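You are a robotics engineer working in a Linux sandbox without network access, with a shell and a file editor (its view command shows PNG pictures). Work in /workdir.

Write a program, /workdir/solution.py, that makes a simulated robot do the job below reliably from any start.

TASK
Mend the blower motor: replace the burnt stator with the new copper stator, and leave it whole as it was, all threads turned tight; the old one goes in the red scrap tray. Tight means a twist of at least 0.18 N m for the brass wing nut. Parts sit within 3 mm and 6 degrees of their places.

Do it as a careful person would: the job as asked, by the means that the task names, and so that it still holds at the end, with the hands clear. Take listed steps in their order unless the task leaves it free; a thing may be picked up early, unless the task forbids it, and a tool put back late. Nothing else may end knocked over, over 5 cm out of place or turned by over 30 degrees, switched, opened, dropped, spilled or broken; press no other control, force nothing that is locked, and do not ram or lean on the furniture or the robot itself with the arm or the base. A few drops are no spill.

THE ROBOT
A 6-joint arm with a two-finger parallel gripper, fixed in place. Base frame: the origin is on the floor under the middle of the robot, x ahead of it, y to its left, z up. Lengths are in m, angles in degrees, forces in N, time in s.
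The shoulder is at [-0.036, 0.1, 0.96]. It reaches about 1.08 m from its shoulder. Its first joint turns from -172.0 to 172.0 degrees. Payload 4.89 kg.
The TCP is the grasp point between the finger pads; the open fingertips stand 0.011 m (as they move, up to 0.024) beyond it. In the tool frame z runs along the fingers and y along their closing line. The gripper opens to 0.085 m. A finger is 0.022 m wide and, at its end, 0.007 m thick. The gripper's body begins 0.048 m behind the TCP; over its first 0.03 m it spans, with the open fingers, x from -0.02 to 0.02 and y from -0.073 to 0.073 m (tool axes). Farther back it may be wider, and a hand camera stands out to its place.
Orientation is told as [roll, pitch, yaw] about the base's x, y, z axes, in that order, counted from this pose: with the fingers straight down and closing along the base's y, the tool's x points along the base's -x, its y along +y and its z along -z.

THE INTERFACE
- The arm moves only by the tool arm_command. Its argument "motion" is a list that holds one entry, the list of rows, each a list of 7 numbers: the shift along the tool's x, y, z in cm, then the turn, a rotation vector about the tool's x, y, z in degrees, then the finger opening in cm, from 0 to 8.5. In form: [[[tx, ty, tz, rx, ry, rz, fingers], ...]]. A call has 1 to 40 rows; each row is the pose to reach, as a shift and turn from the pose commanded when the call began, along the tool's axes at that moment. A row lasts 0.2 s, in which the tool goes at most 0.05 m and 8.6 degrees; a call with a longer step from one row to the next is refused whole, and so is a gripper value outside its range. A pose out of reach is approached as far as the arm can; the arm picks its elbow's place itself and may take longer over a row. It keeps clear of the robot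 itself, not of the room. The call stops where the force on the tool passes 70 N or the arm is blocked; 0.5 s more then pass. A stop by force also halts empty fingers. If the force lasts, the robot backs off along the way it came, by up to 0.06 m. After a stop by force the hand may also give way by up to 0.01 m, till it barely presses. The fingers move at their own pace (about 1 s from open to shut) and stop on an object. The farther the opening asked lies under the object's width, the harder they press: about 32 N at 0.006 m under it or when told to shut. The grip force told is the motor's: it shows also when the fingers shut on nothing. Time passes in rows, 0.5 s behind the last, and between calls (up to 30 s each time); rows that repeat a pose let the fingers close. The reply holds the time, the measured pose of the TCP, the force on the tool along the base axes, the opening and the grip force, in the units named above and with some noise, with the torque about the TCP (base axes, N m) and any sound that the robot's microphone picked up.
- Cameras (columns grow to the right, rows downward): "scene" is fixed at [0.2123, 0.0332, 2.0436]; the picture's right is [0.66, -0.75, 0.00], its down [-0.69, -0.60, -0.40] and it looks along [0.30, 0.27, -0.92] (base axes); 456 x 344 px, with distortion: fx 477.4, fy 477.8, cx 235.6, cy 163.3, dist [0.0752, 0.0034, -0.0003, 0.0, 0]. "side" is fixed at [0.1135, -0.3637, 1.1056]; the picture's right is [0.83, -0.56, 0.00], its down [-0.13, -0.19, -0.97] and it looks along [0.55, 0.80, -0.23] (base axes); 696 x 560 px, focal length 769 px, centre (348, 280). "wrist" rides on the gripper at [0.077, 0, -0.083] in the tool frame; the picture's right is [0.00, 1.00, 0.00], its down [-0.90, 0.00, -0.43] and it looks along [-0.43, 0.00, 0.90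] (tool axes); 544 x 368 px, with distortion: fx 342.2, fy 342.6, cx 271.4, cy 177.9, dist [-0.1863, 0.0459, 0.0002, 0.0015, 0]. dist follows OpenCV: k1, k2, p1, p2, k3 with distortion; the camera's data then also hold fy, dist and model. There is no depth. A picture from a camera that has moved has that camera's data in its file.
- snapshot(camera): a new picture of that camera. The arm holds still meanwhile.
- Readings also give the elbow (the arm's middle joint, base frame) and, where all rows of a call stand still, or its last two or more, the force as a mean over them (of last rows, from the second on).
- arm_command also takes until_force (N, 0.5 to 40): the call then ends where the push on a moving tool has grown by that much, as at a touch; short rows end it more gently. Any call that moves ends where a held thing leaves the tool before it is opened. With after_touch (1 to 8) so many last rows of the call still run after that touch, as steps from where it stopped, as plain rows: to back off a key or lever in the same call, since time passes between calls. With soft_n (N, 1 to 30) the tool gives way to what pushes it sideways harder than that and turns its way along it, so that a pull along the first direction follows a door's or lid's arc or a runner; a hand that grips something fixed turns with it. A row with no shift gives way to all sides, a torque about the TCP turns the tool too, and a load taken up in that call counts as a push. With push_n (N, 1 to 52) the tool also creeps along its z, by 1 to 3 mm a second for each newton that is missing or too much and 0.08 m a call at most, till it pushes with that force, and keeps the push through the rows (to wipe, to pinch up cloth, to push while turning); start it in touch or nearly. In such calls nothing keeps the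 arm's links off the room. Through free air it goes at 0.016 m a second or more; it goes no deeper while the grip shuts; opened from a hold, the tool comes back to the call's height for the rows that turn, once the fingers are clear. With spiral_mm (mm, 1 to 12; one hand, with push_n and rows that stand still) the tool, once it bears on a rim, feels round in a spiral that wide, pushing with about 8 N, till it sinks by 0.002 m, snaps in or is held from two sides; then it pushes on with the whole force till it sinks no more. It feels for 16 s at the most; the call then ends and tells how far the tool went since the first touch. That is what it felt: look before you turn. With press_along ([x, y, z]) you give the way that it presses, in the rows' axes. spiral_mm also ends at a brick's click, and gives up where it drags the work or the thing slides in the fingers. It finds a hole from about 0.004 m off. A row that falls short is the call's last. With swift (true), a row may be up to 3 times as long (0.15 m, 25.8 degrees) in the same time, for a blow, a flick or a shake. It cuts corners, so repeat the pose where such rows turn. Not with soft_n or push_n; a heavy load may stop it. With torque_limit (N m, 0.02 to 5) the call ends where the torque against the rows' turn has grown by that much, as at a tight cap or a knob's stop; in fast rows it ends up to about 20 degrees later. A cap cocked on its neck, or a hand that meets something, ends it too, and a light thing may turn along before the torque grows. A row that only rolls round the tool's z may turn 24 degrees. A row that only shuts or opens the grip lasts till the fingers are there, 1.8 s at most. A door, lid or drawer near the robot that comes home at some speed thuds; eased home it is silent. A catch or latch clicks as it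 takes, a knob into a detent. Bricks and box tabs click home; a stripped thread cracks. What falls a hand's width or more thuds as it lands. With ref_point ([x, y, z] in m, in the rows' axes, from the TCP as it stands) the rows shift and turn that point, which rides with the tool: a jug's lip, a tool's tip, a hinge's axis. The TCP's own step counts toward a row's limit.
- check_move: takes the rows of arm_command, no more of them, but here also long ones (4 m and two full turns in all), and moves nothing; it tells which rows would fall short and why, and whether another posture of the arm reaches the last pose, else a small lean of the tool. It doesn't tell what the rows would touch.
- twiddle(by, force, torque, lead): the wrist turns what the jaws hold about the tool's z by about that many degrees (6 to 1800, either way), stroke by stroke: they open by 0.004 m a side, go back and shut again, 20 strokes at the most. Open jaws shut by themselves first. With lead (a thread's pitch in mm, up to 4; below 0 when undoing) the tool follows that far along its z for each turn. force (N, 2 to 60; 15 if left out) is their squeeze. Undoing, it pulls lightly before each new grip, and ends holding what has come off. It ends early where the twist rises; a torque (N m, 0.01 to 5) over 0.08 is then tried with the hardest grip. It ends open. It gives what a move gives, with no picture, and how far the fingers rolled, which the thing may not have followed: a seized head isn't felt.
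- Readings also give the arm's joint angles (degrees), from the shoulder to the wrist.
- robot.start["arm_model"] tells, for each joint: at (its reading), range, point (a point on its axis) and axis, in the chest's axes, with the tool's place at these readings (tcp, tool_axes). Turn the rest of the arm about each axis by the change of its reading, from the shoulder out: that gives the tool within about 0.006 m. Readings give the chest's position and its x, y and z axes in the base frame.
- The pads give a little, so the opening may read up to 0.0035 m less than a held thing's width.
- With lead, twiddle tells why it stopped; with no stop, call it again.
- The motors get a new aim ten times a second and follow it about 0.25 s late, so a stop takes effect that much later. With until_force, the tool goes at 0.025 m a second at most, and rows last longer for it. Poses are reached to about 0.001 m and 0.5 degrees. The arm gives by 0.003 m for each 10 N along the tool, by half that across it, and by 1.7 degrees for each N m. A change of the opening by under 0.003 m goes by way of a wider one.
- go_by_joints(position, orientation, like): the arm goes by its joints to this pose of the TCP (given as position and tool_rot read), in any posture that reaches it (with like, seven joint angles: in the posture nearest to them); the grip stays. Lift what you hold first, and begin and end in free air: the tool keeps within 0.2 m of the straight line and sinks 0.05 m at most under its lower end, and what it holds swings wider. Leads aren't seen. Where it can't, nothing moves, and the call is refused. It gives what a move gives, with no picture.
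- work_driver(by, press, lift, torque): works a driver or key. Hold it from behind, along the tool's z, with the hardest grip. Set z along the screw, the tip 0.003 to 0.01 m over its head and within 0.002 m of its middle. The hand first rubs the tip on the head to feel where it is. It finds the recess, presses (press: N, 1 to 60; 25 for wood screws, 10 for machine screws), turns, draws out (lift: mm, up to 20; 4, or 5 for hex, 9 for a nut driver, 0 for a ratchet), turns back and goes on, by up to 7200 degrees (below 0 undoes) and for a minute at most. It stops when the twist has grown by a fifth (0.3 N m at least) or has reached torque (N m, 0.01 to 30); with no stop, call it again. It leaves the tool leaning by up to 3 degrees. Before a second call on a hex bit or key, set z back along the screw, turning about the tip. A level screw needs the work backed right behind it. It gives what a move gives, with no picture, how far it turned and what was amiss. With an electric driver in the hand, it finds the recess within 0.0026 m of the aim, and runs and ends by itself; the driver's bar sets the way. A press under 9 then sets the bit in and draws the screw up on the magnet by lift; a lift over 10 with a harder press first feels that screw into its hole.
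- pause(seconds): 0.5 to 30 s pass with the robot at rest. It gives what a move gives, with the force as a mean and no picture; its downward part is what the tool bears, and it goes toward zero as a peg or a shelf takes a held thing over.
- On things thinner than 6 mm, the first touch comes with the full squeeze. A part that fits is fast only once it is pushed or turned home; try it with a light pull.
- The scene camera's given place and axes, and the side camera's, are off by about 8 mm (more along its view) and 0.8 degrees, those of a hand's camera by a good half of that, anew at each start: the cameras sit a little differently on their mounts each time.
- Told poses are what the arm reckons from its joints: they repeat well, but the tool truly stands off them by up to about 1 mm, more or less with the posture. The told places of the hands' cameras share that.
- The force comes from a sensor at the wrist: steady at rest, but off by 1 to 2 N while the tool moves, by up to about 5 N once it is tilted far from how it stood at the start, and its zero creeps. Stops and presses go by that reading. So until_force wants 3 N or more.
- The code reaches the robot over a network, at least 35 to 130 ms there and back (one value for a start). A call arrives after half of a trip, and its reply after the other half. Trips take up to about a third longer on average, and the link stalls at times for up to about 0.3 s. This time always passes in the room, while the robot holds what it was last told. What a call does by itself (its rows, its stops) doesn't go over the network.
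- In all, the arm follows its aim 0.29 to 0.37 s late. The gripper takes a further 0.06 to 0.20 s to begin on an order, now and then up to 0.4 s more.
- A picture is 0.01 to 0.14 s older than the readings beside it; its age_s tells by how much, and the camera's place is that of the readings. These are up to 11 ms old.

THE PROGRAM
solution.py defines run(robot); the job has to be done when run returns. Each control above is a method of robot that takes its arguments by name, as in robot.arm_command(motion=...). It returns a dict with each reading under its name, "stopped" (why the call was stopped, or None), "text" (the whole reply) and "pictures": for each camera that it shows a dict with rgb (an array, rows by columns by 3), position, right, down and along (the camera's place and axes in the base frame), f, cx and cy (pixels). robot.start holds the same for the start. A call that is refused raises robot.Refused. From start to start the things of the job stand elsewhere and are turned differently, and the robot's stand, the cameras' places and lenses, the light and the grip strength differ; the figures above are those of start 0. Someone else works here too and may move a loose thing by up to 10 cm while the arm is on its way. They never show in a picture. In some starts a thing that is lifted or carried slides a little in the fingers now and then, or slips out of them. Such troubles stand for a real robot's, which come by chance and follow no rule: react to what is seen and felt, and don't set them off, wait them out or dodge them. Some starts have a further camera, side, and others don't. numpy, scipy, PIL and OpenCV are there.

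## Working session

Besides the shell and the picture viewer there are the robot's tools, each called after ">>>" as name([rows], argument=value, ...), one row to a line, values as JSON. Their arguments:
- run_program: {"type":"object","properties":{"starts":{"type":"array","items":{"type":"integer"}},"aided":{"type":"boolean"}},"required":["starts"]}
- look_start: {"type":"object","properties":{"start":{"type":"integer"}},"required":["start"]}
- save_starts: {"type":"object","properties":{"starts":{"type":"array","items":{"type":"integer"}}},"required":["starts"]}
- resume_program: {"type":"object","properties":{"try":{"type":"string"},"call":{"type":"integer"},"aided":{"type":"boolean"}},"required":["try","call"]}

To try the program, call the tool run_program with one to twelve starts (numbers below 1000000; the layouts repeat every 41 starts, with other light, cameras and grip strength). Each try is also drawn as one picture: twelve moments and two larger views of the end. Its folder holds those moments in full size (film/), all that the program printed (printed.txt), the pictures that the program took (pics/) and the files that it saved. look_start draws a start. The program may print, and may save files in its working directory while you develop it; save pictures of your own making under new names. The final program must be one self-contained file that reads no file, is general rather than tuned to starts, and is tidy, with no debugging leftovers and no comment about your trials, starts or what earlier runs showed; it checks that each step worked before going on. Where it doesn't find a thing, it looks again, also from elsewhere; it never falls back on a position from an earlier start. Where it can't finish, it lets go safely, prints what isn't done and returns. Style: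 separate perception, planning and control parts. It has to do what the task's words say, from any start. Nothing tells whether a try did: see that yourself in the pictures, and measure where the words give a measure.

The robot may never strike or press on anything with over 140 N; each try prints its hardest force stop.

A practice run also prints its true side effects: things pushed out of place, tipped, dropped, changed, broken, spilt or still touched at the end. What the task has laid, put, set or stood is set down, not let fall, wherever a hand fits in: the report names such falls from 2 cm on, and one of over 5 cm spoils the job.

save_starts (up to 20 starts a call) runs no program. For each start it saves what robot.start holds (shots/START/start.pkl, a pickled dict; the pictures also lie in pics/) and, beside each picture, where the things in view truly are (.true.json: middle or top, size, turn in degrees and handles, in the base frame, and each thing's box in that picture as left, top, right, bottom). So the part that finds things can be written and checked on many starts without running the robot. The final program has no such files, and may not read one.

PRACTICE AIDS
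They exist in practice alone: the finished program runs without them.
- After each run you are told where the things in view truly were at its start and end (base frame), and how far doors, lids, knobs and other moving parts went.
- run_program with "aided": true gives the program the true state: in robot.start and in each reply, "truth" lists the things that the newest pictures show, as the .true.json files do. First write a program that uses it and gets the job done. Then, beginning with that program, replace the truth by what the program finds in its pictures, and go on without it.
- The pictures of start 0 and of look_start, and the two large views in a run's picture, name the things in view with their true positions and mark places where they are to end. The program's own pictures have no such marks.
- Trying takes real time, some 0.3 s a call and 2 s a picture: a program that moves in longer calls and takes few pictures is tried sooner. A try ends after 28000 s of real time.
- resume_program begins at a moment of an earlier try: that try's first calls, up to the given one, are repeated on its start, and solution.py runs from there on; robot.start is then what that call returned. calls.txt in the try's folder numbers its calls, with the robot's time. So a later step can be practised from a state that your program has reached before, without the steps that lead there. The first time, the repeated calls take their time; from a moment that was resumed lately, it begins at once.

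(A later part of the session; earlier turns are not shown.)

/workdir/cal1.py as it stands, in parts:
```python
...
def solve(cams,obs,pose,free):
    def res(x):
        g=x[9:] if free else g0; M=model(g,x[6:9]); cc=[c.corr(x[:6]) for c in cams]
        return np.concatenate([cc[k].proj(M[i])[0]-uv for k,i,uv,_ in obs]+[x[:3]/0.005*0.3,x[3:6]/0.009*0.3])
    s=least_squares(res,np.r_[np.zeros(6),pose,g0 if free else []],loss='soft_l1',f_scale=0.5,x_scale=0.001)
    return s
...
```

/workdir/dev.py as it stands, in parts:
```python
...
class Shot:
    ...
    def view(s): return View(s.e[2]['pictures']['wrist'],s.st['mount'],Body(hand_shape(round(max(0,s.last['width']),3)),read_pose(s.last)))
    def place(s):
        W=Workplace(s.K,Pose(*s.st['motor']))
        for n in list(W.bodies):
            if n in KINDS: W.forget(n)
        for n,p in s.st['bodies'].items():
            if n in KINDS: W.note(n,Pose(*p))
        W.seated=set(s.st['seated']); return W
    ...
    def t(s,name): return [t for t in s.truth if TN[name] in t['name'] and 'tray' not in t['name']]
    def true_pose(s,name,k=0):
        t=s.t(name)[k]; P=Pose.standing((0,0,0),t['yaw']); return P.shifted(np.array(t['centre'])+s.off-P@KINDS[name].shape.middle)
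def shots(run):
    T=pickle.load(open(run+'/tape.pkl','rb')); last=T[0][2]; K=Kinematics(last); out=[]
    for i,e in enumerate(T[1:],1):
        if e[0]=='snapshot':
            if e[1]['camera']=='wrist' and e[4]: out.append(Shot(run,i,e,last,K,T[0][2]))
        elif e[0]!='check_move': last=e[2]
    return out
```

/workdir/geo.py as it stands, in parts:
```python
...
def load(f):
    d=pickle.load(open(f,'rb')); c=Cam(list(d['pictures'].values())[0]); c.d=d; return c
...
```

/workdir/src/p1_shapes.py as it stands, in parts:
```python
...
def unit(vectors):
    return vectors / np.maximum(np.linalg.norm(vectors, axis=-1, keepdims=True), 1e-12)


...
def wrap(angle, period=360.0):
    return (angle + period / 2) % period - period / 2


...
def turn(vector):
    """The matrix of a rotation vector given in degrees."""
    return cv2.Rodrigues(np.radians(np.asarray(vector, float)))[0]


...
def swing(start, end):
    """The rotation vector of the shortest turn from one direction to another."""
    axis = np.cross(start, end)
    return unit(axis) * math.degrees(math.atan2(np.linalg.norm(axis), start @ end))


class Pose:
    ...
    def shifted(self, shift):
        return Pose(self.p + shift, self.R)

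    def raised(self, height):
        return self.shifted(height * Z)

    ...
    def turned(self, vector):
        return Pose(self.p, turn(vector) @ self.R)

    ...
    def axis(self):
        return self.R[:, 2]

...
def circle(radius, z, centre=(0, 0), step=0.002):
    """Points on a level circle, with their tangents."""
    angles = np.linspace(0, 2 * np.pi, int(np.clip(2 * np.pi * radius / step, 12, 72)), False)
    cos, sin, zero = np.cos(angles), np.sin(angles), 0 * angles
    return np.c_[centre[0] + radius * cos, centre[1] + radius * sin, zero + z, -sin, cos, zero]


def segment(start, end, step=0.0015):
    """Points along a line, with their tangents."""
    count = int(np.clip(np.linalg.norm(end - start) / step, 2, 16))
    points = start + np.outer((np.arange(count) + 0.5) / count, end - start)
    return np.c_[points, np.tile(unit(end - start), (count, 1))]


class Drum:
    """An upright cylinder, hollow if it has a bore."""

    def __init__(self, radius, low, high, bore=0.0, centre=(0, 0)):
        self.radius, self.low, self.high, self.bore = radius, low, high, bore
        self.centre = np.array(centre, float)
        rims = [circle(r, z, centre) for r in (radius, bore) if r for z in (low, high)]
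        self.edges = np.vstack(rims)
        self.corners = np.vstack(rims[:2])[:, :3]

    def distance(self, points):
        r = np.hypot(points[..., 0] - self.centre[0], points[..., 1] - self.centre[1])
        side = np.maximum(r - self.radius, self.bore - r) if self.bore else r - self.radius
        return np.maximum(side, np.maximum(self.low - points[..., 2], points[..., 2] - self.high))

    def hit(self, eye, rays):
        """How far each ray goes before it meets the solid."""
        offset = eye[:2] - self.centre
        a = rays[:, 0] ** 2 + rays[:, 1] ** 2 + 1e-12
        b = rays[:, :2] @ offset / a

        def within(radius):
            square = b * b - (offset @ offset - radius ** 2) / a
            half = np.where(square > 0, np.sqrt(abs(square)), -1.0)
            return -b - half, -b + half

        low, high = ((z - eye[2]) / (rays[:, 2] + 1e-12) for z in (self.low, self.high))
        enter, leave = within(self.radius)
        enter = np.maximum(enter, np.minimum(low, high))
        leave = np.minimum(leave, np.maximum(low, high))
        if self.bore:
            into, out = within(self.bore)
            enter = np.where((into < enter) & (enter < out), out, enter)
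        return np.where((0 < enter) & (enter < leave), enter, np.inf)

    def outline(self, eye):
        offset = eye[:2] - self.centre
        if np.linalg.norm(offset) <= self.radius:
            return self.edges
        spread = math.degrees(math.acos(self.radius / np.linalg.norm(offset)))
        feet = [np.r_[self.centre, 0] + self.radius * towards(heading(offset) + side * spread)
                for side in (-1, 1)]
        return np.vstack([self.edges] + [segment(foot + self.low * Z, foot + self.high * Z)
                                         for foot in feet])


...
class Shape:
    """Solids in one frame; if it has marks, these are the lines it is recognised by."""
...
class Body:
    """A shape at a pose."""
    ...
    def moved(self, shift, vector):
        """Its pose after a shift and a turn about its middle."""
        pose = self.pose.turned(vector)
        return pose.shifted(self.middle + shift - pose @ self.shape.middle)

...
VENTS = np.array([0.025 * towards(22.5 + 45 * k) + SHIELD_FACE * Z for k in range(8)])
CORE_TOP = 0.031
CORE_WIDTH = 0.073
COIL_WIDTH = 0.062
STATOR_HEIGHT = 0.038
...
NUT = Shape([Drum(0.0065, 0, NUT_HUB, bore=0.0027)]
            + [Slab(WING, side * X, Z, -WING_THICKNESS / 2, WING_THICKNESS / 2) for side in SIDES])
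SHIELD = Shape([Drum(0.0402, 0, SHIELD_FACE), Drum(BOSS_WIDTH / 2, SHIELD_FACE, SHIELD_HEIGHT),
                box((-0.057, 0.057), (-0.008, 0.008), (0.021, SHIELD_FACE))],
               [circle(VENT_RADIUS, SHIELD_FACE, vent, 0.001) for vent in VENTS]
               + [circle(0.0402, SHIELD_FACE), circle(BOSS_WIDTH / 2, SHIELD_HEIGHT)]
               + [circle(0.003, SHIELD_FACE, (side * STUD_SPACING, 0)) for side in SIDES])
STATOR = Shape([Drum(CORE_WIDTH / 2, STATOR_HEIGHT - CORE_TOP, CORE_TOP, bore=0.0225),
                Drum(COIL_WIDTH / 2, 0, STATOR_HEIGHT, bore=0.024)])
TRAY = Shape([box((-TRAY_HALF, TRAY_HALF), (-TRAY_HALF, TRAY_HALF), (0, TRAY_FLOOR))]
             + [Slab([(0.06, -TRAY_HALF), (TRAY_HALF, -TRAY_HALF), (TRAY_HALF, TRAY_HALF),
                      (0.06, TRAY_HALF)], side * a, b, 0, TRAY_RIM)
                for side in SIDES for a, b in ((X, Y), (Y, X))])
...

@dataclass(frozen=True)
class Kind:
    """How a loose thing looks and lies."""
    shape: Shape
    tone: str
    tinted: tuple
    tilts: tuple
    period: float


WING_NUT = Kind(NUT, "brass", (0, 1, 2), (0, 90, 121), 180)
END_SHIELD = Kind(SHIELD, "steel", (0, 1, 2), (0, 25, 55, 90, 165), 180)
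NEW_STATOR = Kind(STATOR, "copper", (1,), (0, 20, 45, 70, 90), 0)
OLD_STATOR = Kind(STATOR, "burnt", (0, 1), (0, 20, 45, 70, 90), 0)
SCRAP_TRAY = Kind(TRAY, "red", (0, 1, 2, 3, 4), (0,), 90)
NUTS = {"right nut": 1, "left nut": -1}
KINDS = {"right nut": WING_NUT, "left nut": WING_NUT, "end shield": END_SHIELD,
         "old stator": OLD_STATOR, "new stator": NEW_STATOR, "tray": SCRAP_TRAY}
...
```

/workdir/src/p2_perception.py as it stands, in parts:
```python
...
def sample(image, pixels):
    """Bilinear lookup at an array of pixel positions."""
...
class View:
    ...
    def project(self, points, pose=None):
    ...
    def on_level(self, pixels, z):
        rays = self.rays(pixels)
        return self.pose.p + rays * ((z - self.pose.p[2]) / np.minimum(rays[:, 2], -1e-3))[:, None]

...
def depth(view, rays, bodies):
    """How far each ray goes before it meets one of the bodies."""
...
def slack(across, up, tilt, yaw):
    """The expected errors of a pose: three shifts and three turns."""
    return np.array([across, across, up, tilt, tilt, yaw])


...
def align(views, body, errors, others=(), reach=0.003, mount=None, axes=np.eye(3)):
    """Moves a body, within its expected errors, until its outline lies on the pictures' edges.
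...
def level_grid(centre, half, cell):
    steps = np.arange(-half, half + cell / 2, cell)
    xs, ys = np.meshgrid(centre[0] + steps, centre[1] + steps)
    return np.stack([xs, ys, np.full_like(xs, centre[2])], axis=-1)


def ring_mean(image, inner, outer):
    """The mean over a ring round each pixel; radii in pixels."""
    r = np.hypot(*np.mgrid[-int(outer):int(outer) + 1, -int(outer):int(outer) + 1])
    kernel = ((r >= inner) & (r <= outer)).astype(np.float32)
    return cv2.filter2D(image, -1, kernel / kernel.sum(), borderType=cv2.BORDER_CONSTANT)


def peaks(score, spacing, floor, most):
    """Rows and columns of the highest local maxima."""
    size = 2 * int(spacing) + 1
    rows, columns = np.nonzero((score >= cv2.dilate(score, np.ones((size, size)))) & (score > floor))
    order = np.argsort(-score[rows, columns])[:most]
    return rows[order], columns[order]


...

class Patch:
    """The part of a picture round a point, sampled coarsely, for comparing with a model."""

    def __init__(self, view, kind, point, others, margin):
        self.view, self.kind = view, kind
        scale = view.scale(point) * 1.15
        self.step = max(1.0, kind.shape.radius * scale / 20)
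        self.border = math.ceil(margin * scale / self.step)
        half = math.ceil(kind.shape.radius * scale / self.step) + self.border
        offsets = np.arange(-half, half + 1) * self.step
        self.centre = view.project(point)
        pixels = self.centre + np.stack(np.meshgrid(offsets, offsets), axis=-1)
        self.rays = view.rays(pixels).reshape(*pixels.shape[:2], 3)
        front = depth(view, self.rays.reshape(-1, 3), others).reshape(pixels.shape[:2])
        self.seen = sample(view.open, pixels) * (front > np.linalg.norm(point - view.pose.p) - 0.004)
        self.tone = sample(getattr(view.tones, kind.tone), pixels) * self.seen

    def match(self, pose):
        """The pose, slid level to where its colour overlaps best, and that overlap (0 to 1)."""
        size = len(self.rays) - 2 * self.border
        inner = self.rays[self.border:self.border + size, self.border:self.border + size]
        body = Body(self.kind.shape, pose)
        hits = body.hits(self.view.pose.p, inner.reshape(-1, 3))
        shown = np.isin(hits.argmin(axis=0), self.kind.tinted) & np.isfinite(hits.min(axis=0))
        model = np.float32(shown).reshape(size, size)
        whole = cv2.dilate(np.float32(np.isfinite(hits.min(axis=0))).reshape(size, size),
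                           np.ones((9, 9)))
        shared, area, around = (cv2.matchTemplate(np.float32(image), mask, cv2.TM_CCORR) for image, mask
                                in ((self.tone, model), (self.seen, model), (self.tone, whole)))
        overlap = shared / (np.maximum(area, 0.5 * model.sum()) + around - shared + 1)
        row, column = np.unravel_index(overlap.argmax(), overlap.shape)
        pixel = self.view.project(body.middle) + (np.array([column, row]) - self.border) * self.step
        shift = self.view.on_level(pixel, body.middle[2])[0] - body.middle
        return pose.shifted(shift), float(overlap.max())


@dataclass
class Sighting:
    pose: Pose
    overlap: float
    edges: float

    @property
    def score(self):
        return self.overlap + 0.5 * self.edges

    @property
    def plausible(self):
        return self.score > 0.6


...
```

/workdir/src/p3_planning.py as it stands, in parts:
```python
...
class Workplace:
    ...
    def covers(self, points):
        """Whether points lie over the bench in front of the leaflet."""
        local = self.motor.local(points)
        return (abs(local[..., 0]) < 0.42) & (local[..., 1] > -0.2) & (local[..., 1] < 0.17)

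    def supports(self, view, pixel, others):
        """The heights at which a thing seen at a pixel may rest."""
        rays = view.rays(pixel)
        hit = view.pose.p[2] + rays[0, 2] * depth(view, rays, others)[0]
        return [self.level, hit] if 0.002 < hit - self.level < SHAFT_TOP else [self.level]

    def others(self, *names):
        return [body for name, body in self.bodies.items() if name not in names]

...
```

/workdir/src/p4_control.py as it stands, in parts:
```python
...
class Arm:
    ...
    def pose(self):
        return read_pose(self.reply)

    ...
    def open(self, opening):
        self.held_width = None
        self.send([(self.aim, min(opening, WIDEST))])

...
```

```bash
cd /workdir && for s in 0 5; do grep -B1 -A1 'find_hub' runs/019_start$s/log.txt | cut -c1-200 | head -24; done; grep -A3 -B3 'feel_round' runs/019_start0/log.txt | cut -c1-220 | head -50
```

```text
  17 t30 _p.take_nut_off.move 4  0.6792 0.3831 0.8709 | 0.2 0.1 90.1 F 0.4 -1.0 -0.1 Tz 0.01 w 0.0083 0.1  
  18 t32 take_nut_off.find_hub.feel 10 until=3 0.6793 0.3832 0.8616 | 0.2 0.1 90.1 F 0.1 -0.3 0.9 Tz 0.0 w 0.0083 0.1 stopped in row 10: the force on the tool changed by as much as was asked; the comm
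  19 t33 take_nut_off.find_hub.force 2  0.6793 0.3832 0.8617 | 0.2 0.1 90.1 F 0.01 -0.33 0.97 Tz 0.0 w 0.0083 0.1  
  20 t34 take_nut_off.find_hub.move 2  0.6792 0.3832 0.8627 | 0.2 0.1 90.1 F 0.1 -0.9 0.5 Tz 0.0 w 0.0083 0.0  
HUB -0.07
--
  64 t152 _p.take_nut_off.move 4  0.6797 0.4766 0.871 | 0.1 0.1 90.0 F 0.0 -0.7 0.0 Tz 0.0 w 0.01 0.0  
  65 t154 take_nut_off.find_hub.feel 10 until=3 0.6793 0.4768 0.8617 | 0.1 0.1 90.0 F 0.3 -1.0 0.7 Tz 0.01 w 0.01 0.2 stopped in row 10: the force on the tool changed by as much as was asked; the comm
  66 t156 take_nut_off.find_hub.force 2  0.6794 0.4768 0.8618 | 0.1 0.1 90.0 F 0.21 -0.99 0.65 Tz 0.0 w 0.01 0.0  
  67 t157 take_nut_off.find_hub.move 2  0.6795 0.4765 0.8628 | 0.1 0.1 90.0 F 0.0 -0.6 0.3 Tz 0.0 w 0.01 0.0  
HUB 0.00
--
  222 t490 _p.fit_nut.move 2  0.6799 0.3825 0.8693 | -0.1 -0.1 81.2 F 0.7 -0.4 -0.4 Tz 0.0 w 0.01 0.1  
  223 t492 fit_nut.find_hub.feel 6 until=3 0.6797 0.3826 0.8666 | -0.1 -0.1 81.2 F 0.2 -0.5 0.7 Tz -0.01 w 0.0041 0.0 stopped in row 6: the force on the tool changed by as much as was asked; the comma
  224 t493 fit_nut.find_hub.force 2  0.6797 0.3826 0.8667 | -0.1 -0.1 81.2 F 0.37 -0.35 0.32 Tz 0.0 w 0.0092 0.0  
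  225 t494 fit_nut.find_hub.move 2  0.6797 0.3824 0.8676 | -0.1 -0.1 81.2 F 0.5 -0.2 0.0 Tz 0.01 w 0.0092 0.0  
HUB 4.80
--
  428 t789 _p.fit_nut.move 2  0.6799 0.4768 0.8689 | -0.2 -0.1 88.0 F 1.4 -0.2 0.4 Tz 0.01 w 0.01 0.1  
  429 t791 fit_nut.find_hub.feel 6 until=3 0.6798 0.4768 0.8665 | -0.2 -0.1 88.0 F 0.4 -0.4 0.5 Tz 0.01 w 0.01 0.0 stopped in row 6: the force on the tool changed by as much as was asked; the commande
  430 t792 fit_nut.find_hub.force 2  0.6798 0.4768 0.8665 | -0.2 -0.1 88.0 F 0.3 -0.57 0.59 Tz 0.01 w 0.01 0.1  
  431 t793 fit_nut.find_hub.move 2  0.6798 0.4767 0.8676 | -0.2 -0.1 88.0 F 0.3 -0.6 0.0 Tz 0.01 w 0.01 0.2  
HUB 4.68
  17 t31 _p.take_nut_off.move 4  0.3342 -0.729 0.8725 | 0.0 0.0 -0.3 F 0.1 0.3 0.7 Tz 0.02 w 0.0087 0.0  
  18 t34 take_nut_off.find_hub.feel 10 until=3 0.3342 -0.7296 0.8627 | 0.0 0.0 -0.3 F 0.2 -0.1 0.7 Tz 0.01 w 0.0087 0.1 stopped in row 10: the force on the tool changed by as much as was asked; the co
  19 t35 take_nut_off.find_hub.force 2  0.3342 -0.7296 0.8627 | 0.0 0.0 -0.3 F 0.35 0.04 0.21 Tz 0.01 w 0.0087 0.1  
  20 t36 take_nut_off.find_hub.move 2  0.3341 -0.7294 0.8639 | 0.0 0.0 -0.3 F 0.3 0.3 0.3 Tz -0.01 w 0.0087 0.1  
HUB -0.63
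--
  70 t168 _p.take_nut_off.move 4  0.4281 -0.729 0.8719 | -0.1 -0.1 0.0 F 0.4 0.4 -0.1 Tz 0.02 w 0.0099 0.0  
  71 t170 take_nut_off.find_hub.feel 10 until=3 0.4278 -0.729 0.8627 | -0.1 0.0 0.0 F 0.3 0.2 0.5 Tz 0.01 w 0.0099 0.0 stopped in row 10: the force on the tool changed by as much as was asked; the com
  72 t171 take_nut_off.find_hub.force 2  0.4278 -0.7291 0.8627 | -0.1 0.0 0.0 F 0.27 0.11 0.28 Tz 0.02 w 0.0099 0.1  
  73 t173 take_nut_off.find_hub.move 2  0.4279 -0.7291 0.8639 | -0.1 0.0 0.0 F 0.3 0.3 0.1 Tz 0.03 w 0.0099 0.1  
HUB 0.02
--
  201 t452 _p.fit_nut.move 2  0.3337 -0.7298 0.8698 | -0.1 -0.1 -19.4 F 0.2 0.5 0.3 Tz 0.0 w 0.0099 0.0  
  202 t454 fit_nut.find_hub.feel 6 until=3 0.3335 -0.7301 0.8679 | -0.1 -0.1 -19.4 F 0.3 0.2 0.6 Tz -0.01 w 0.0091 0.1 stopped in row 6: the force on the tool changed by as much as was asked; the comm
  203 t455 fit_nut.find_hub.force 2  0.3335 -0.7301 0.8678 | -0.1 -0.1 -19.4 F 0.42 0.17 0.89 Tz -0.02 w 0.0087 0.0  
  204 t456 fit_nut.find_hub.move 2  0.3335 -0.7302 0.8686 | -0.1 -0.1 -19.4 F 0.2 0.4 0.0 Tz -0.02 w 0.0087 0.0  
HUB 5.31
--
  422 t780 _p.fit_nut.move 2  0.4276 -0.7299 0.8706 | -0.3 0.2 -12.6 F 0.4 -0.2 -0.5 Tz 0.0 w 0.0099 0.0  
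  423 t782 fit_nut.find_hub.feel 6 until=3 0.4272 -0.7298 0.8683 | -0.3 0.1 -12.6 F 0.9 0.4 1.0 Tz 0.02 w 0.0042 0.5 stopped in row 5: the force on the tool changed by as much as was asked; the comman
  424 t783 fit_nut.find_hub.force 2  0.4271 -0.73 0.8683 | -0.3 0.1 -12.6 F 0.23 -0.67 2.26 Tz 0.0 w 0.0084 0.0  
  425 t784 fit_nut.find_hub.move 2  0.4281 -0.7306 0.8695 | -0.2 0.2 -12.6 F 0.6 -0.3 -0.4 Tz 0.01 w 0.0084 0.1  
HUB 6.22
LOAD new stator [-0.66  0.01 -0.07] [ 0.  0. -0.]
  164 t361 fit_stator.lower_over_shaft.move 2  0.6785 0.43 0.9131 | -0.3 -0.1 29.8 F 0.5 -1.2 -4.7 Tz -0.03 w 0.0736 28.7  
  165 t368 fit_stator.lower_over_shaft.feel 39 until=3 0.6789 0.4302 0.8421 | -0.3 -0.1 29.8 F 0.3 -0.5 -4.4 Tz -0.01 w 0.0736 29.5 stopped in row 33: the force on the tool changed by as much as was asked; the commanded 
  166 t384 fit_stator.lower_over_shaft.feel_round 3 push_=8 spira=3 0.6777 0.4294 0.8205 | -0.2 -0.1 29.8 F 1.13 -0.42 1.96 Tz 0.01 w 0.0728 27.0 stopped in row 3: it sank and bears again, or is held from two sides; the 
SPIRAL 21.6 0.0, -170.0] the tool went since the first touch: [-0.0015, -0.0002, 0.0] chest position: [0.0001, 0.0, 0.96] chest axes: [[1.0, 0.0002, -0.0001], [-0.0002, 1.0, 0.0], [0.0001, 0.0, 1.0]] stopped in row 3: it
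  167 t385 fit_stator.lower_over_shaft.feel 2 until=3 0.6778 0.429 0.8219 | -0.1 -0.1 29.8 F 0.4 -0.5 -4.8 Tz 0.0 w 0.0728 26.4  
  168 t386 fit_stator.let_go.open 1  0.6778 0.429 0.822 | -0.1 -0.1 29.8 F -0.06 -0.03 -0.95 Tz 0.0 w 0.0852 0.0  
--
LOAD end shield [-0.17  0.25  0.14] [-0.   0.1 -0. ]
  184 t410 fit_shield.lower_over_shaft.move 2  0.6795 0.4292 0.9282 | 0.3 -0.2 29.7 F -0.4 -0.7 -0.8 Tz -0.01 w 0.0216 31.0  
  185 t415 fit_shield.lower_over_shaft.feel 32 until=3 0.6798 0.4297 0.8741 | 0.4 -0.2 29.7 F -0.1 -0.8 -0.1 Tz 0.01 w 0.0216 30.8 stopped in row 25: the force on the tool changed by as much as was asked; the commanded p
  186 t424 fit_shield.lower_over_shaft.feel_round 3 push_=8 spira=3 0.6795 0.4295 0.8576 | -0.4 -0.1 33.6 F 0.03 -0.84 5.7 Tz -0.01 w 0.0216 31.2 stopped in row 3: it sank and bears again, or is held from two sides; the 
SPIRAL 16.5  tool's z of: [180.0, -160.0] the tool went since the first touch: [0.0, 0.0002, -0.0164] chest position: [-0.0, 0.0, 0.96] chest axes: [[1.0, 0.0, 0.0], [0.0, 1.0, 0.0], [0.0, 0.0, 1.0]] stopped in row 3: it
  187 t425 fit_shield.lower_over_shaft.feel 4 until=3 0.6795 0.4294 0.8576 | -0.4 -0.1 33.6 F -0.4 -0.5 0.5 Tz 0.0 w 0.0216 31.1 stopped in row 3: the force on the tool changed by as much as was asked; the commanded pos 
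  188 t435 fit_shield.lower_over_shaft.feel_round 3 push_=8 spira=3 0.6786 0.4306 0.8559 | -0.9 -0.4 33.7 F -0.01 -0.34 6.51 Tz -0.06 w 0.0216 30.9 stopped in row 3: it sank and bears again, or is held from two sides; th
SPIRAL 1.7 f: [180.0, -160.0] the tool went since the first touch: [-0.0009, 0.0009, -0.0017] chest position: [-0.0, 0.0, 0.96] chest axes: [[1.0, 0.0001, 0.0], [-0.0001, 1.0, 0.0], [0.0, 0.0, 1.0]] stopped in row 3: it 
  189 t436 fit_shield.lower_over_shaft.feel 3 until=3 0.6786 0.4306 0.8559 | -0.9 -0.5 33.8 F 0.7 -0.5 0.0 Tz -0.01 w 0.0216 31.5 stopped in row 3: the force on the tool changed by as much as was asked; the commanded pos
  190 t443 fit_shield.lower_over_shaft.feel_round 3 push_=8 spira=3 0.6802 0.4293 0.8551 | -0.4 -0.1 34.8 F 0.4 -1.37 6.82 Tz 0.04 w 0.0216 30.7 stopped in row 3: it sank and bears again, or is held from two sides; the c
SPIRAL 0.8 f: [180.0, -160.0] the tool went since the first touch: [0.0015, -0.0012, -0.0008] chest position: [-0.0, 0.0, 0.96] chest axes: [[1.0, -0.0001, 0.0], [0.0001, 1.0, 0.0], [0.0, 0.0, 1.0]] stopped in row 3: it 
  191 t444 fit_shield.let_go.open 1  0.6801 0.4293 0.8551 | -0.4 -0.1 34.8 F 0.15 -0.47 0.64 Tz 0.02 w 0.0449 0.1  
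  192 t445 fit_shield.let_go.move 2  0.6802 0.4292 0.8603 | -0.4 -0.1 34.8 F 0.6 -0.7 -0.9 Tz -0.04 w 0.0452 0.1  
--
  422 t776 carry.go.move 9  0.679 0.4763 0.8874 | 0.1 -0.1 88.3 F 0.4 0.0 0.4 Tz -0.01 w 0.0032 27.4  
  423 t777 _p.fit_nut.move 2  0.6792 0.4767 0.8781 | 0.1 -0.1 88.3 F -0.1 -0.5 0.4 Tz 0.0 w 0.0032 27.8  
  424 t779 _p.fit_nut.feel 13 until=3 0.6792 0.4763 0.8737 | 0.1 -0.1 88.3 F 0.2 -0.5 0.7 Tz 0.0 w 0.0032 27.5 stopped in row 7: the force on the tool changed by as much as was asked; the commanded pos 
  425 t785 _p.fit_nut.feel_round 3 push_=6 spira=4 0.6799 0.4752 0.868 | -0.2 -0.2 88.3 F 1.65 -2.27 5.27 Tz 0.02 w 0.0032 28.0 stopped in row 3: it sank and bears again, or is held from two sides; the commanded pose i 
SPIRAL 5.7 tool's z of: [230.0, -110.0] the tool went since the first touch: [-0.0001, -0.0002, 0.0] chest position: [-0.0, 0.0, 0.96] chest axes: [[1.0, 0.0, 0.0], [0.0, 1.0, 0.0], [0.0, 0.0, 1.0]] stopped in row 3: it 
  426 t786 _p.fit_nut.feel 5 until=3 0.6799 0.4753 0.868 | -0.2 -0.1 88.0 F 1.1 -0.3 1.1 Tz 0.02 w 0.0032 27.2 stopped in row 5: the force on the tool changed by as much as was asked; the commanded pos 
  427 t788 _p.fit_nut.open 1  0.6799 0.4753 0.868 | -0.2 -0.1 88.0 F 0.91 -0.41 0.25 Tz -0.01 w 0.01 0.0  
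```

```bash
cd /workdir && cat > t18.py <<'E'
exec(open('dev.py').read())
for run in ('runs/019_start5','runs/019_start0'):
    for s in shots(run):
        if s.t('new stator') and ('pick' in s.tag or 'locate' in s.tag or 'fit_stator' in s.tag) and not s.t('new stator')[0].get('tilt'):
            v=s.view(); P=s.true_pose('new stator')
            if np.linalg.norm(v.pose.p-P.p)>0.25 or abs(v.project(P.p)-v.centre).max()>130: continue
            a=np.radians(np.arange(0,360,2.)); e=np.c_[np.cos(a),np.sin(a),0*a]; out=[]
            for r,z in ((.024,.0345),(.024,.036),(.025,.037),(.031,.0345),(.0305,.036),(.0315,.031),(.0275,.040)):
                c=sample(v.tones.copper,v.project(P@(r*e+z*Z))); h=np.mean((c-c.mean())*np.exp(8j*a))
                out.append('%5.1f/%.2f'%(np.degrees(np.angle(h))/8,abs(h)))
            print(s.id,*out)
E
python3 t18.py
```

```text
019s5:152   1.4/0.05  12.4/0.02  -0.5/0.07  -0.1/0.04   8.5/0.01  -0.9/0.05   2.6/0.04
019s5:154   7.1/0.00  11.5/0.03  -9.1/0.03   2.3/0.02  -9.5/0.03  -2.2/0.02   2.4/0.02
019s5:157  10.3/0.04  11.3/0.04 -10.6/0.02   0.3/0.10  -8.4/0.03   9.6/0.03   4.0/0.03
019s5:162   5.0/0.03   7.9/0.04 -21.0/0.03  -0.3/0.07 -22.2/0.03   9.6/0.02   0.1/0.04
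019s0:140  -1.6/0.08  -2.9/0.04  -1.2/0.05  -0.7/0.05  -3.5/0.02  -2.0/0.05  -1.5/0.05
019s0:142   0.1/0.06   4.9/0.05  -3.9/0.03   1.6/0.06   4.3/0.09   0.4/0.03   8.9/0.02
019s0:145   4.7/0.08   8.0/0.05   0.7/0.03   3.4/0.07   3.4/0.06   6.8/0.03  -2.7/0.03
```

```bash
cd /workdir && cp -r src src_bak2 && python3 -c "
import pickle
s=pickle.load(open('shots/0/start.pkl','rb')); m=s['arm_model']; print(m['range'],m['at']); print(s.keys())"; cat ex9.py | head -60; ls -la exA.py exB.py ex1[01].py
```

```text
[[-170.0, 170.0], [-95.0, 112.0], [0.0, 0.0], [2.0, 164.0], [-66.0, 273.0], [-170.0, 170.0], [-175.0, 175.0]] [43.84, -6.5, 0.0, 108.63, 102.11, 90.01, 43.82]
dict_keys(['stopped', 'text', 'time_s', 'position', 'tool_rot', 'wrist_force', 'torque', 'width', 'finger_force', 'joint angles', 'elbow', 'chest position', 'chest axes', 'pictures', 'arm_model'])
def run(robot):
    a=Arm(robot)
    T={t['name']:t for t in robot.start['truth']}
    c=np.array(T['motor end shield']['centre'][:2]); phi=T['motor end shield']['yaw']+90
    v=np.array([math.cos(math.radians(phi)),math.sin(math.radians(phi))]); u=np.array([-v[1],v[0]])
    b=np.array([0.06,0]); rad=(c-b)/np.linalg.norm(c-b); az=math.degrees(math.atan2(rad[1],rad[0]))
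    def st(): return np.array(tr(a.last,'copper')[0][0])
    def look(name,tgt,dist,yaw,pitch):
        R=Rot.from_euler('z',yaw,degrees=True).as_matrix()@rot_of([0,pitch,0])
        p=np.array(tgt)-dist*(R@np.array([-0.43,0,0.903]))-R@np.array([0.077,0,-0.083])
        a.move(p,yaw,pitch=pitch,hold=1); a.snap('wrist',name); print(name,np.round(a.p-p,4),tr(a.last,'copper'),tr(a.last,'tray'))
    look('o0',[*(c-0.05*rad),0.735],0.42,az,10)
    look('c0',[*c,0.829],0.17,az,0)
    look('c1',[*c,0.829],0.17,az+90,0)
    look('c2',[*c,0.829],0.17,az-90,0)
    look('c3',[*c,0.829],0.17,az,-20)
    far=c+0.047*u
    a.move([*(far-0.05*rad),0.89],az)
    d=a.Rc.T@(np.array([*far,0.863])-a.P)*100
    print(robot.check_move(motion=[[[*map(float,d),0,0,0,8.5]]]))
    s=st(); a.move([*s[:2],0.90],phi); s=st(); a.move([*s[:2],0.85],phi,hold=1); a.snap('wrist','s0')
    for k in range(3):
        s=st(); r=s[:2]-c; yaw=math.degrees(math.atan2(r[1],r[0]))
        if abs((yaw-phi+180)%360-180)>45: yaw=yaw+180
        else: yaw=yaw+0
        yaw=az+(yaw-az+180)%360-180
        if abs(yaw-az)>150: yaw-=180*np.sign(yaw-az)
        a.move([*s[:2],0.90],yaw); s=st(); a.move([*s[:2],0.85],yaw); a.z(0.83 if k else 0.80); print('stator',tr(a.last,'copper'),s)
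        a.z(0.783 if k==1 else 0.768,until_force=6); a.g(0); r0=a.p-st()
        def rel(t): print(' ',t,a.last['time_s'],np.round((a.p-st()-r0)*1000),tr(a.last,'copper')[0][1:],a.last['width'],a.last['finger_force'],a.last['wrist_force'][2],a.last['stopped'] or ''); 
        a.z(0.82); rel('up'); a.z(0.92); rel('up')
        a.snap('wrist',f'h{k}')
        a.move([*(c-0.1*v+0.1*u),0.92]); rel('over'); a.move([*s[:2],0.92]); rel('back'); a.z(0.81); a.z(0.755,until_force=5); rel('down'); a.g(8.5); a.z(0.9)
-rw-r--r-- 1 agent agent  192 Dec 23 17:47 ex10.py
-rw-r--r-- 1 agent agent 1988 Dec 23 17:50 ex11.py
-rw-r--r-- 1 agent agent 2311 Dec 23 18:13 exA.py
-rw-r--r-- 1 agent agent 2591 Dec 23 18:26 exB.py
```

```bash
cd /workdir
python3 - <<'E'
import re
p='src/p1_shapes.py'; s=open(p).read()
s=s.replace('''    """An upright cylinder, hollow if it has a bore."""

    def __init__(self, radius, low, high, bore=0.0, centre=(0, 0)):
        self.radius, self.low, self.high, self.bore = radius, low, high, bore
        self.centre = np.array(centre, float)
        rims = [circle(r, z, centre) for r in (radius, bore) if r for z in (low, high)]
        self.edges = np.vstack(rims)
        self.corners = np.vstack(rims[:2])[:, :3]
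''','''    """An upright cylinder, hollow if it has a bore; with bevelled ends it looks shorter."""

    def __init__(self, radius, low, high, bore=0.0, centre=(0, 0), bevel=0.0):
        self.radius, self.low, self.high, self.bore = radius, low, high, bore
        self.centre = np.array(centre, float)
        self.rims = low + bevel, high - bevel
        self.edges = np.vstack([circle(r, z, centre) for r in (radius, bore) if r for z in self.rims])
        self.corners = np.vstack([circle(radius - bevel, z, centre) for z in (low, high)])[:, :3]
''')
s=s.replace("for z in (self.low, self.high))\n        enter, leave","for z in self.rims)\n        enter, leave")
s=s.replace('''        return np.vstack([self.edges] + [segment(foot + self.low * Z, foot + self.high * Z)
                                         for foot in feet])''','''        return np.vstack([self.edges] + [segment(*(foot + z * Z for z in self.rims)) for foot in feet])''')
s=s.replace("CORE_TOP = 0.031","CORE_TOP = 0.030")
s=s.replace('''STATOR = Shape([Drum(CORE_WIDTH / 2, STATOR_HEIGHT - CORE_TOP, CORE_TOP, bore=0.0225),
                Drum(COIL_WIDTH / 2, 0, STATOR_HEIGHT, bore=0.024)])''','''STATOR = Shape([Drum(CORE_WIDTH / 2, STATOR_HEIGHT - CORE_TOP, CORE_TOP, bore=0.022, bevel=0.001),
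                Drum(COIL_WIDTH / 2, 0, STATOR_HEIGHT, bore=0.024, bevel=0.0035)])''')
a=s.index("@dataclass(frozen=True)\nclass Kind"); b=s.index("NUTS = {")
s=s[:a]+'''@dataclass(frozen=True)
class Kind:
    """How a loose thing looks, and how it may lie: tilted, and spun about its own axis."""
    shape: Shape
    tone: str
    tinted: tuple
    period: float
    tilts: tuple = ()
    spins: tuple = (0,)


WING_NUT = Kind(NUT, "brass", (0, 1, 2), 180, (30, 60, 90, 121, 150), (0, 90))
END_SHIELD = Kind(SHIELD, "steel", (0, 1, 2), 180, (20, 45, 70, 90, 120, 145, 165), (0, 45, 90, 135))
NEW_STATOR = Kind(STATOR, "copper", (1,), 0, (12, 25, 45, 70, 90))
OLD_STATOR = Kind(STATOR, "burnt", (0, 1), 0, (12, 25, 45, 70, 90))
SCRAP_TRAY = Kind(TRAY, "red", (0, 1, 2, 3, 4), 90)
'''+s[b:]
s=s.replace('''    @property
    def inverse(self):''','''    @property
    def levelled(self):
        return self.turned(swing(self.axis, Z))

    @property
    def inverse(self):''')
open(p,'w').write(s)

p='src/p2_perception.py'; s=open(p).read()
a=s.index("class Patch:")
s=s[:a]+'''class Patch:
    """The part of a picture round a point, sampled coarsely, for comparing with a model."""

    def __init__(self, view, kind, point, others, margin):
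        self.view, self.kind = view, kind
        scale = view.scale(point) * 1.15
        self.step = max(1.0, kind.shape.radius * scale / 20)
        self.border = math.ceil(margin * scale / self.step)
        half = math.ceil(kind.shape.radius * scale / self.step) + self.border
        offsets = np.arange(-half, half + 1) * self.step
        pixels = view.project(point) + np.stack(np.meshgrid(offsets, offsets), axis=-1)
        rays = view.rays(pixels)
        front = depth(view, rays, others).reshape(pixels.shape[:2])
        inner = slice(self.border, len(offsets) - self.border)
        self.rays = rays.reshape(*front.shape, 3)[inner, inner]
        self.seen = sample(view.open, pixels) * (front > np.linalg.norm(point - view.pose.p) - 0.004)
        self.tone = sample(getattr(view.tones, kind.tone), pixels) * self.seen
        self.unexplained = self.tone * np.isinf(front)

    def match(self, body):
        """The ray to the body's middle where its colour overlaps best, and that overlap (0 to 1)."""
        hits = body.hits(self.view.pose.p, self.rays.reshape(-1, 3))
        whole = np.isfinite(hits.min(axis=0))
        tinted = whole & np.isin(hits.argmin(axis=0), self.kind.tinted)
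        whole, model = (np.float32(mask).reshape(self.rays.shape[:2]) for mask in (whole, tinted))
        beside = cv2.dilate(whole, np.ones((9, 9))) - model
        shared, area, excess = (
            cv2.matchTemplate(np.float32(image), mask, cv2.TM_CCORR)
            for image, mask in ((self.tone, model), (self.seen, model), (self.unexplained, beside)))
        overlap = shared / (np.maximum(area, 0.5 * model.sum()) + excess + 1)
        row, column = np.unravel_index(overlap.argmax(), overlap.shape)
        pixel = self.view.project(body.middle) + (np.array([column, row]) - self.border) * self.step
        return self.view.rays(pixel)[0], float(overlap.max())


@dataclass
class Sighting:
    """A fitted pose, with the shares of the thing's colour and outline that were found there."""
    pose: Pose
    overlap: float
    edges: float

    @property
    def score(self):
        return self.overlap + self.edges + 0.08 * (self.pose.tilt < 0.1)

    @property
    def plausible(self):
        return self.overlap > 0.35 and self.overlap + self.edges > 0.85


def judge(views, kind, pose, others, errors, reach=0.002, axes=np.eye(3)):
    """Fits a pose to the pictures' edges and tells how well it agrees."""
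    pose, edges, _ = align(views, Body(kind.shape, pose), errors, others, reach, axes=axes)
    body = Body(kind.shape, pose)
    overlaps = [Patch(view, kind, body.middle, others, 0).match(body)[1] for view in views]
    return Sighting(pose, float(np.mean(overlaps)), edges)


def has_moved(view, kind, body, others):
    """Whether a picture shows a thing's colour elsewhere than expected, or not at all."""
    radius = kind.shape.radius
    ray, overlap = Patch(view, kind, body.middle, others, 0.6 * radius).match(body)
    miss = np.linalg.norm(np.cross(ray, body.middle - view.pose.p))
    return overlap < 0.3 or miss > 0.002 + 0.1 * radius


def crossing(views, rays, height):
    """The point nearest to a ray from each view (for one view: at a height), and the worst miss."""
    across = [np.eye(3) - np.outer(ray, ray) for ray in rays]
    pull = 1e-4 * np.outer(Z, Z)
    point = np.linalg.solve(sum(across) + pull,
                            sum(a @ view.pose.p for a, view in zip(across, views)) + height * pull @ Z)
    return point, max(np.linalg.norm(a @ (point - view.pose.p)) for a, view in zip(across, views))


def rough_poses(views, kind, point, others):
    """For each way that a thing may lie near a point: how well its colour matches, and its pose."""
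    shape = kind.shape
    patches = [Patch(view, kind, point, others, 0.6 * shape.radius) for view in views]

    def matched(R):
        body = Body(shape, Pose(point - R @ shape.middle, R))
        rays, overlaps = zip(*(patch.match(body) for patch in patches))
        middle, miss = crossing(views, rays, 2 * point[2] - body.bottom - shape.middle[2])
        return np.mean(overlaps) - miss / shape.radius, body.pose.shifted(middle - point)

    for tilt, spin in [(0, 0), *itertools.product(kind.tilts, kind.spins)]:
        attitude = turn(tilt * X) @ turn(spin * Z)
        yaws = np.arange(0, 360 if tilt else kind.period or 1, 15)
        yield max((matched(turn(yaw * Z) @ attitude) for yaw in yaws), key=lambda match: match[0])


def fine_pose(views, kind, pose, others, level):
    """Fits a rough pose; one that is nearly upright is made so, and stood on the bench if near it."""
    radius = kind.shape.radius
    reach, yaw = min(0.12 * radius, 0.005), 8 * bool(kind.period)
    tilt = 6 if kind.tilts and (pose.tilt > 1 or len(views) > 1) else 0
    errors = slack(0.002, 0.001 * len(views), tilt, yaw or tilt)
    seen = judge(views, kind, pose, others, errors, reach)
    if radius * math.radians(seen.pose.tilt) > 0.0022:
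        return seen
    body = Body(kind.shape, seen.pose)
    pose = body.moved(0 * Z, swing(seen.pose.axis, Z))
    on_bench = abs(pose.p[2] - level) < 0.002
    return judge(views, kind, pose.raised((level - pose.p[2]) * on_bench), others,
                 slack(0.001, 0 if on_bench else 0.001, 0, yaw), reach / 2)


def identify(views, kind, point, others, level):
    """The likeliest pose of a thing whose middle lies near a point."""
    upright, *tilted = rough_poses(views, kind, point, others)
    tilted.sort(key=lambda match: -match[0])
    return max((fine_pose(views, kind, pose, others, level)
                for _, pose in [upright, *tilted[:2 * len(views)]]), key=lambda seen: seen.score)


def colour_hints(view, kind, bench, others, most=3):
    """Pixels where a patch of the kind's colour lies over the bench."""
    level = bench.level + kind.shape.middle[2]
    cell = kind.shape.radius / 6
    grid = level_grid(np.r_[view.on_level(view.centre, level)[0, :2], level], 0.42, cell)
    pixels = view.project(grid)
    tone = sample(getattr(view.tones, kind.tone) * view.open, pixels) * bench.covers(grid)
    rays = unit(grid[tone > 0.1] - view.pose.p)
    twins = [body for body in others if body.shape is kind.shape]
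    tone[tone > 0.1] *= np.isinf(depth(view, rays, twins))
    return pixels[peaks(ring_mean(tone, 0, 5), 5, 0.05, most)]


def find(view, kind, bench, others):
    """The sightings of a kind of thing anywhere in a picture, the best first."""
    sightings = []
    for pixel in colour_hints(view, kind, bench, others):
        points = [view.on_level(pixel, support + kind.shape.middle[2])[0]
                  for support in bench.supports(view, pixel, others)]
        sightings.append(max((identify([view], kind, point, others, bench.level) for point in points),
                             key=lambda seen: seen.score))
    return sorted((seen for seen in sightings if seen.overlap > 0.25), key=lambda seen: -seen.score)


def coil_phase(view, pose):
    """By how much a stator's eight coils are turned against its pose."""
    rim = circle(COIL_WIDTH / 2, STATOR.solids[1].rims[1])[:, :3]
    copper = sample(view.tones.copper, view.project(pose @ rim))
    wave = np.sum((copper - copper.mean()) * np.exp(8j * np.arctan2(rim[:, 1], rim[:, 0])))
    return math.degrees(np.angle(wave)) / 8
'''
open(p,'w').write(s)
E
cat > t19.py <<'E'
exec(open('dev.py').read())
for run in ('runs/019_start5','runs/019_start0'):
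    S=shots(run)
    for name in ('new stator',):
        L=[s for s in S if s.t(name) and ('pick' in s.tag or 'locate' in s.tag or 'fit_stator' in s.tag)]
        for s in L:
            v=s.view(); P=s.true_pose(name); W=s.place()
            if np.linalg.norm(v.pose.p-P.p)>0.35 or abs(v.project(P.p)-v.centre).max()>130: continue
            c=P@STATOR.middle; t0=time.time()
            f=identify([v],KINDS[name],c+[.003,.002,0],W.others(name),W.level) if 'load' not in s.tag else judge([v],KINDS[name],P,W.others(name),slack(.001,.001,1,0))
            print(s.id,s.tag[-12:],'%.1fs'%(time.time()-t0),((f.pose@STATOR.middle-c)*1000).round(1),round(f.pose.tilt,1),s.t(name)[0]['tilt'],'%.2f %.2f'%(f.overlap,f.edges),round(wrap(coil_phase(v,f.pose)+f.pose.yaw-P.yaw,45),1))
E
python3 t19.py
```

```text
019s5:137 cate.look_at 0.3s [-0.5  0.   0. ] 0.0 0 0.44 0.64 -11.1
019s5:150 cate.look_at 0.4s [-0.3  0.3  0. ] 0.0 0 0.67 0.63 3.5
019s5:152 cate.look_at 0.4s [-0.3  0.3  0. ] 0.0 0 0.72 0.59 -0.4
019s5:154 pick.confirm 0.4s [-0.7  0.3  0. ] 0.0 0 0.74 0.57 -0.8
019s5:157 pick.confirm 0.4s [-0.6  0.5  0. ] 0.0 0 0.78 0.53 -2.8
019s5:162 look_at_load 0.0s [ 0.2 -0.   0.3] 0.7 0 0.80 0.57 21.6
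019s5:168 cate.look_at 0.3s [ 0.  -1.1 -0.8] 0.0 0 0.41 0.64 2.9
019s0:138 cate.look_at 0.4s [-0.   0.2  0. ] 0.0 0 0.67 0.70 0.2
019s0:140 cate.look_at 0.4s [0.1 0.3 0. ] 0.0 0 0.75 0.68 -3.7
019s0:142 pick.confirm 0.4s [0.  0.5 0. ] 0.0 0 0.77 0.59 -1.3
019s0:145 pick.confirm 0.5s [0.1 0.1 0. ] 0.0 0 0.78 0.49 3.5
019s0:151 cate.look_at 0.4s [-2.1 -1.3  4.9] 9.8 9 0.61 0.69 -2.1
019s0:153 cate.look_at 0.4s [ 0.8 -1.   0.4] 0.0 9 0.73 0.39 -8.7
019s0:155 pick.confirm 0.4s [-2.4  0.9  4.3] 8.6 9 0.69 0.56 18.8
019s0:158 pick.confirm 0.4s [-0.9  0.5  2.4] 8.6 9 0.76 0.49 -5.0
019s0:163 look_at_load 0.0s [0.  0.3 0.3] 1.7 9 0.68 0.34 -10.7
019s0:171 cate.look_at 0.3s [-1.1 -0.5 -0.1] 0.0 0 0.21 0.77 -2.6
```

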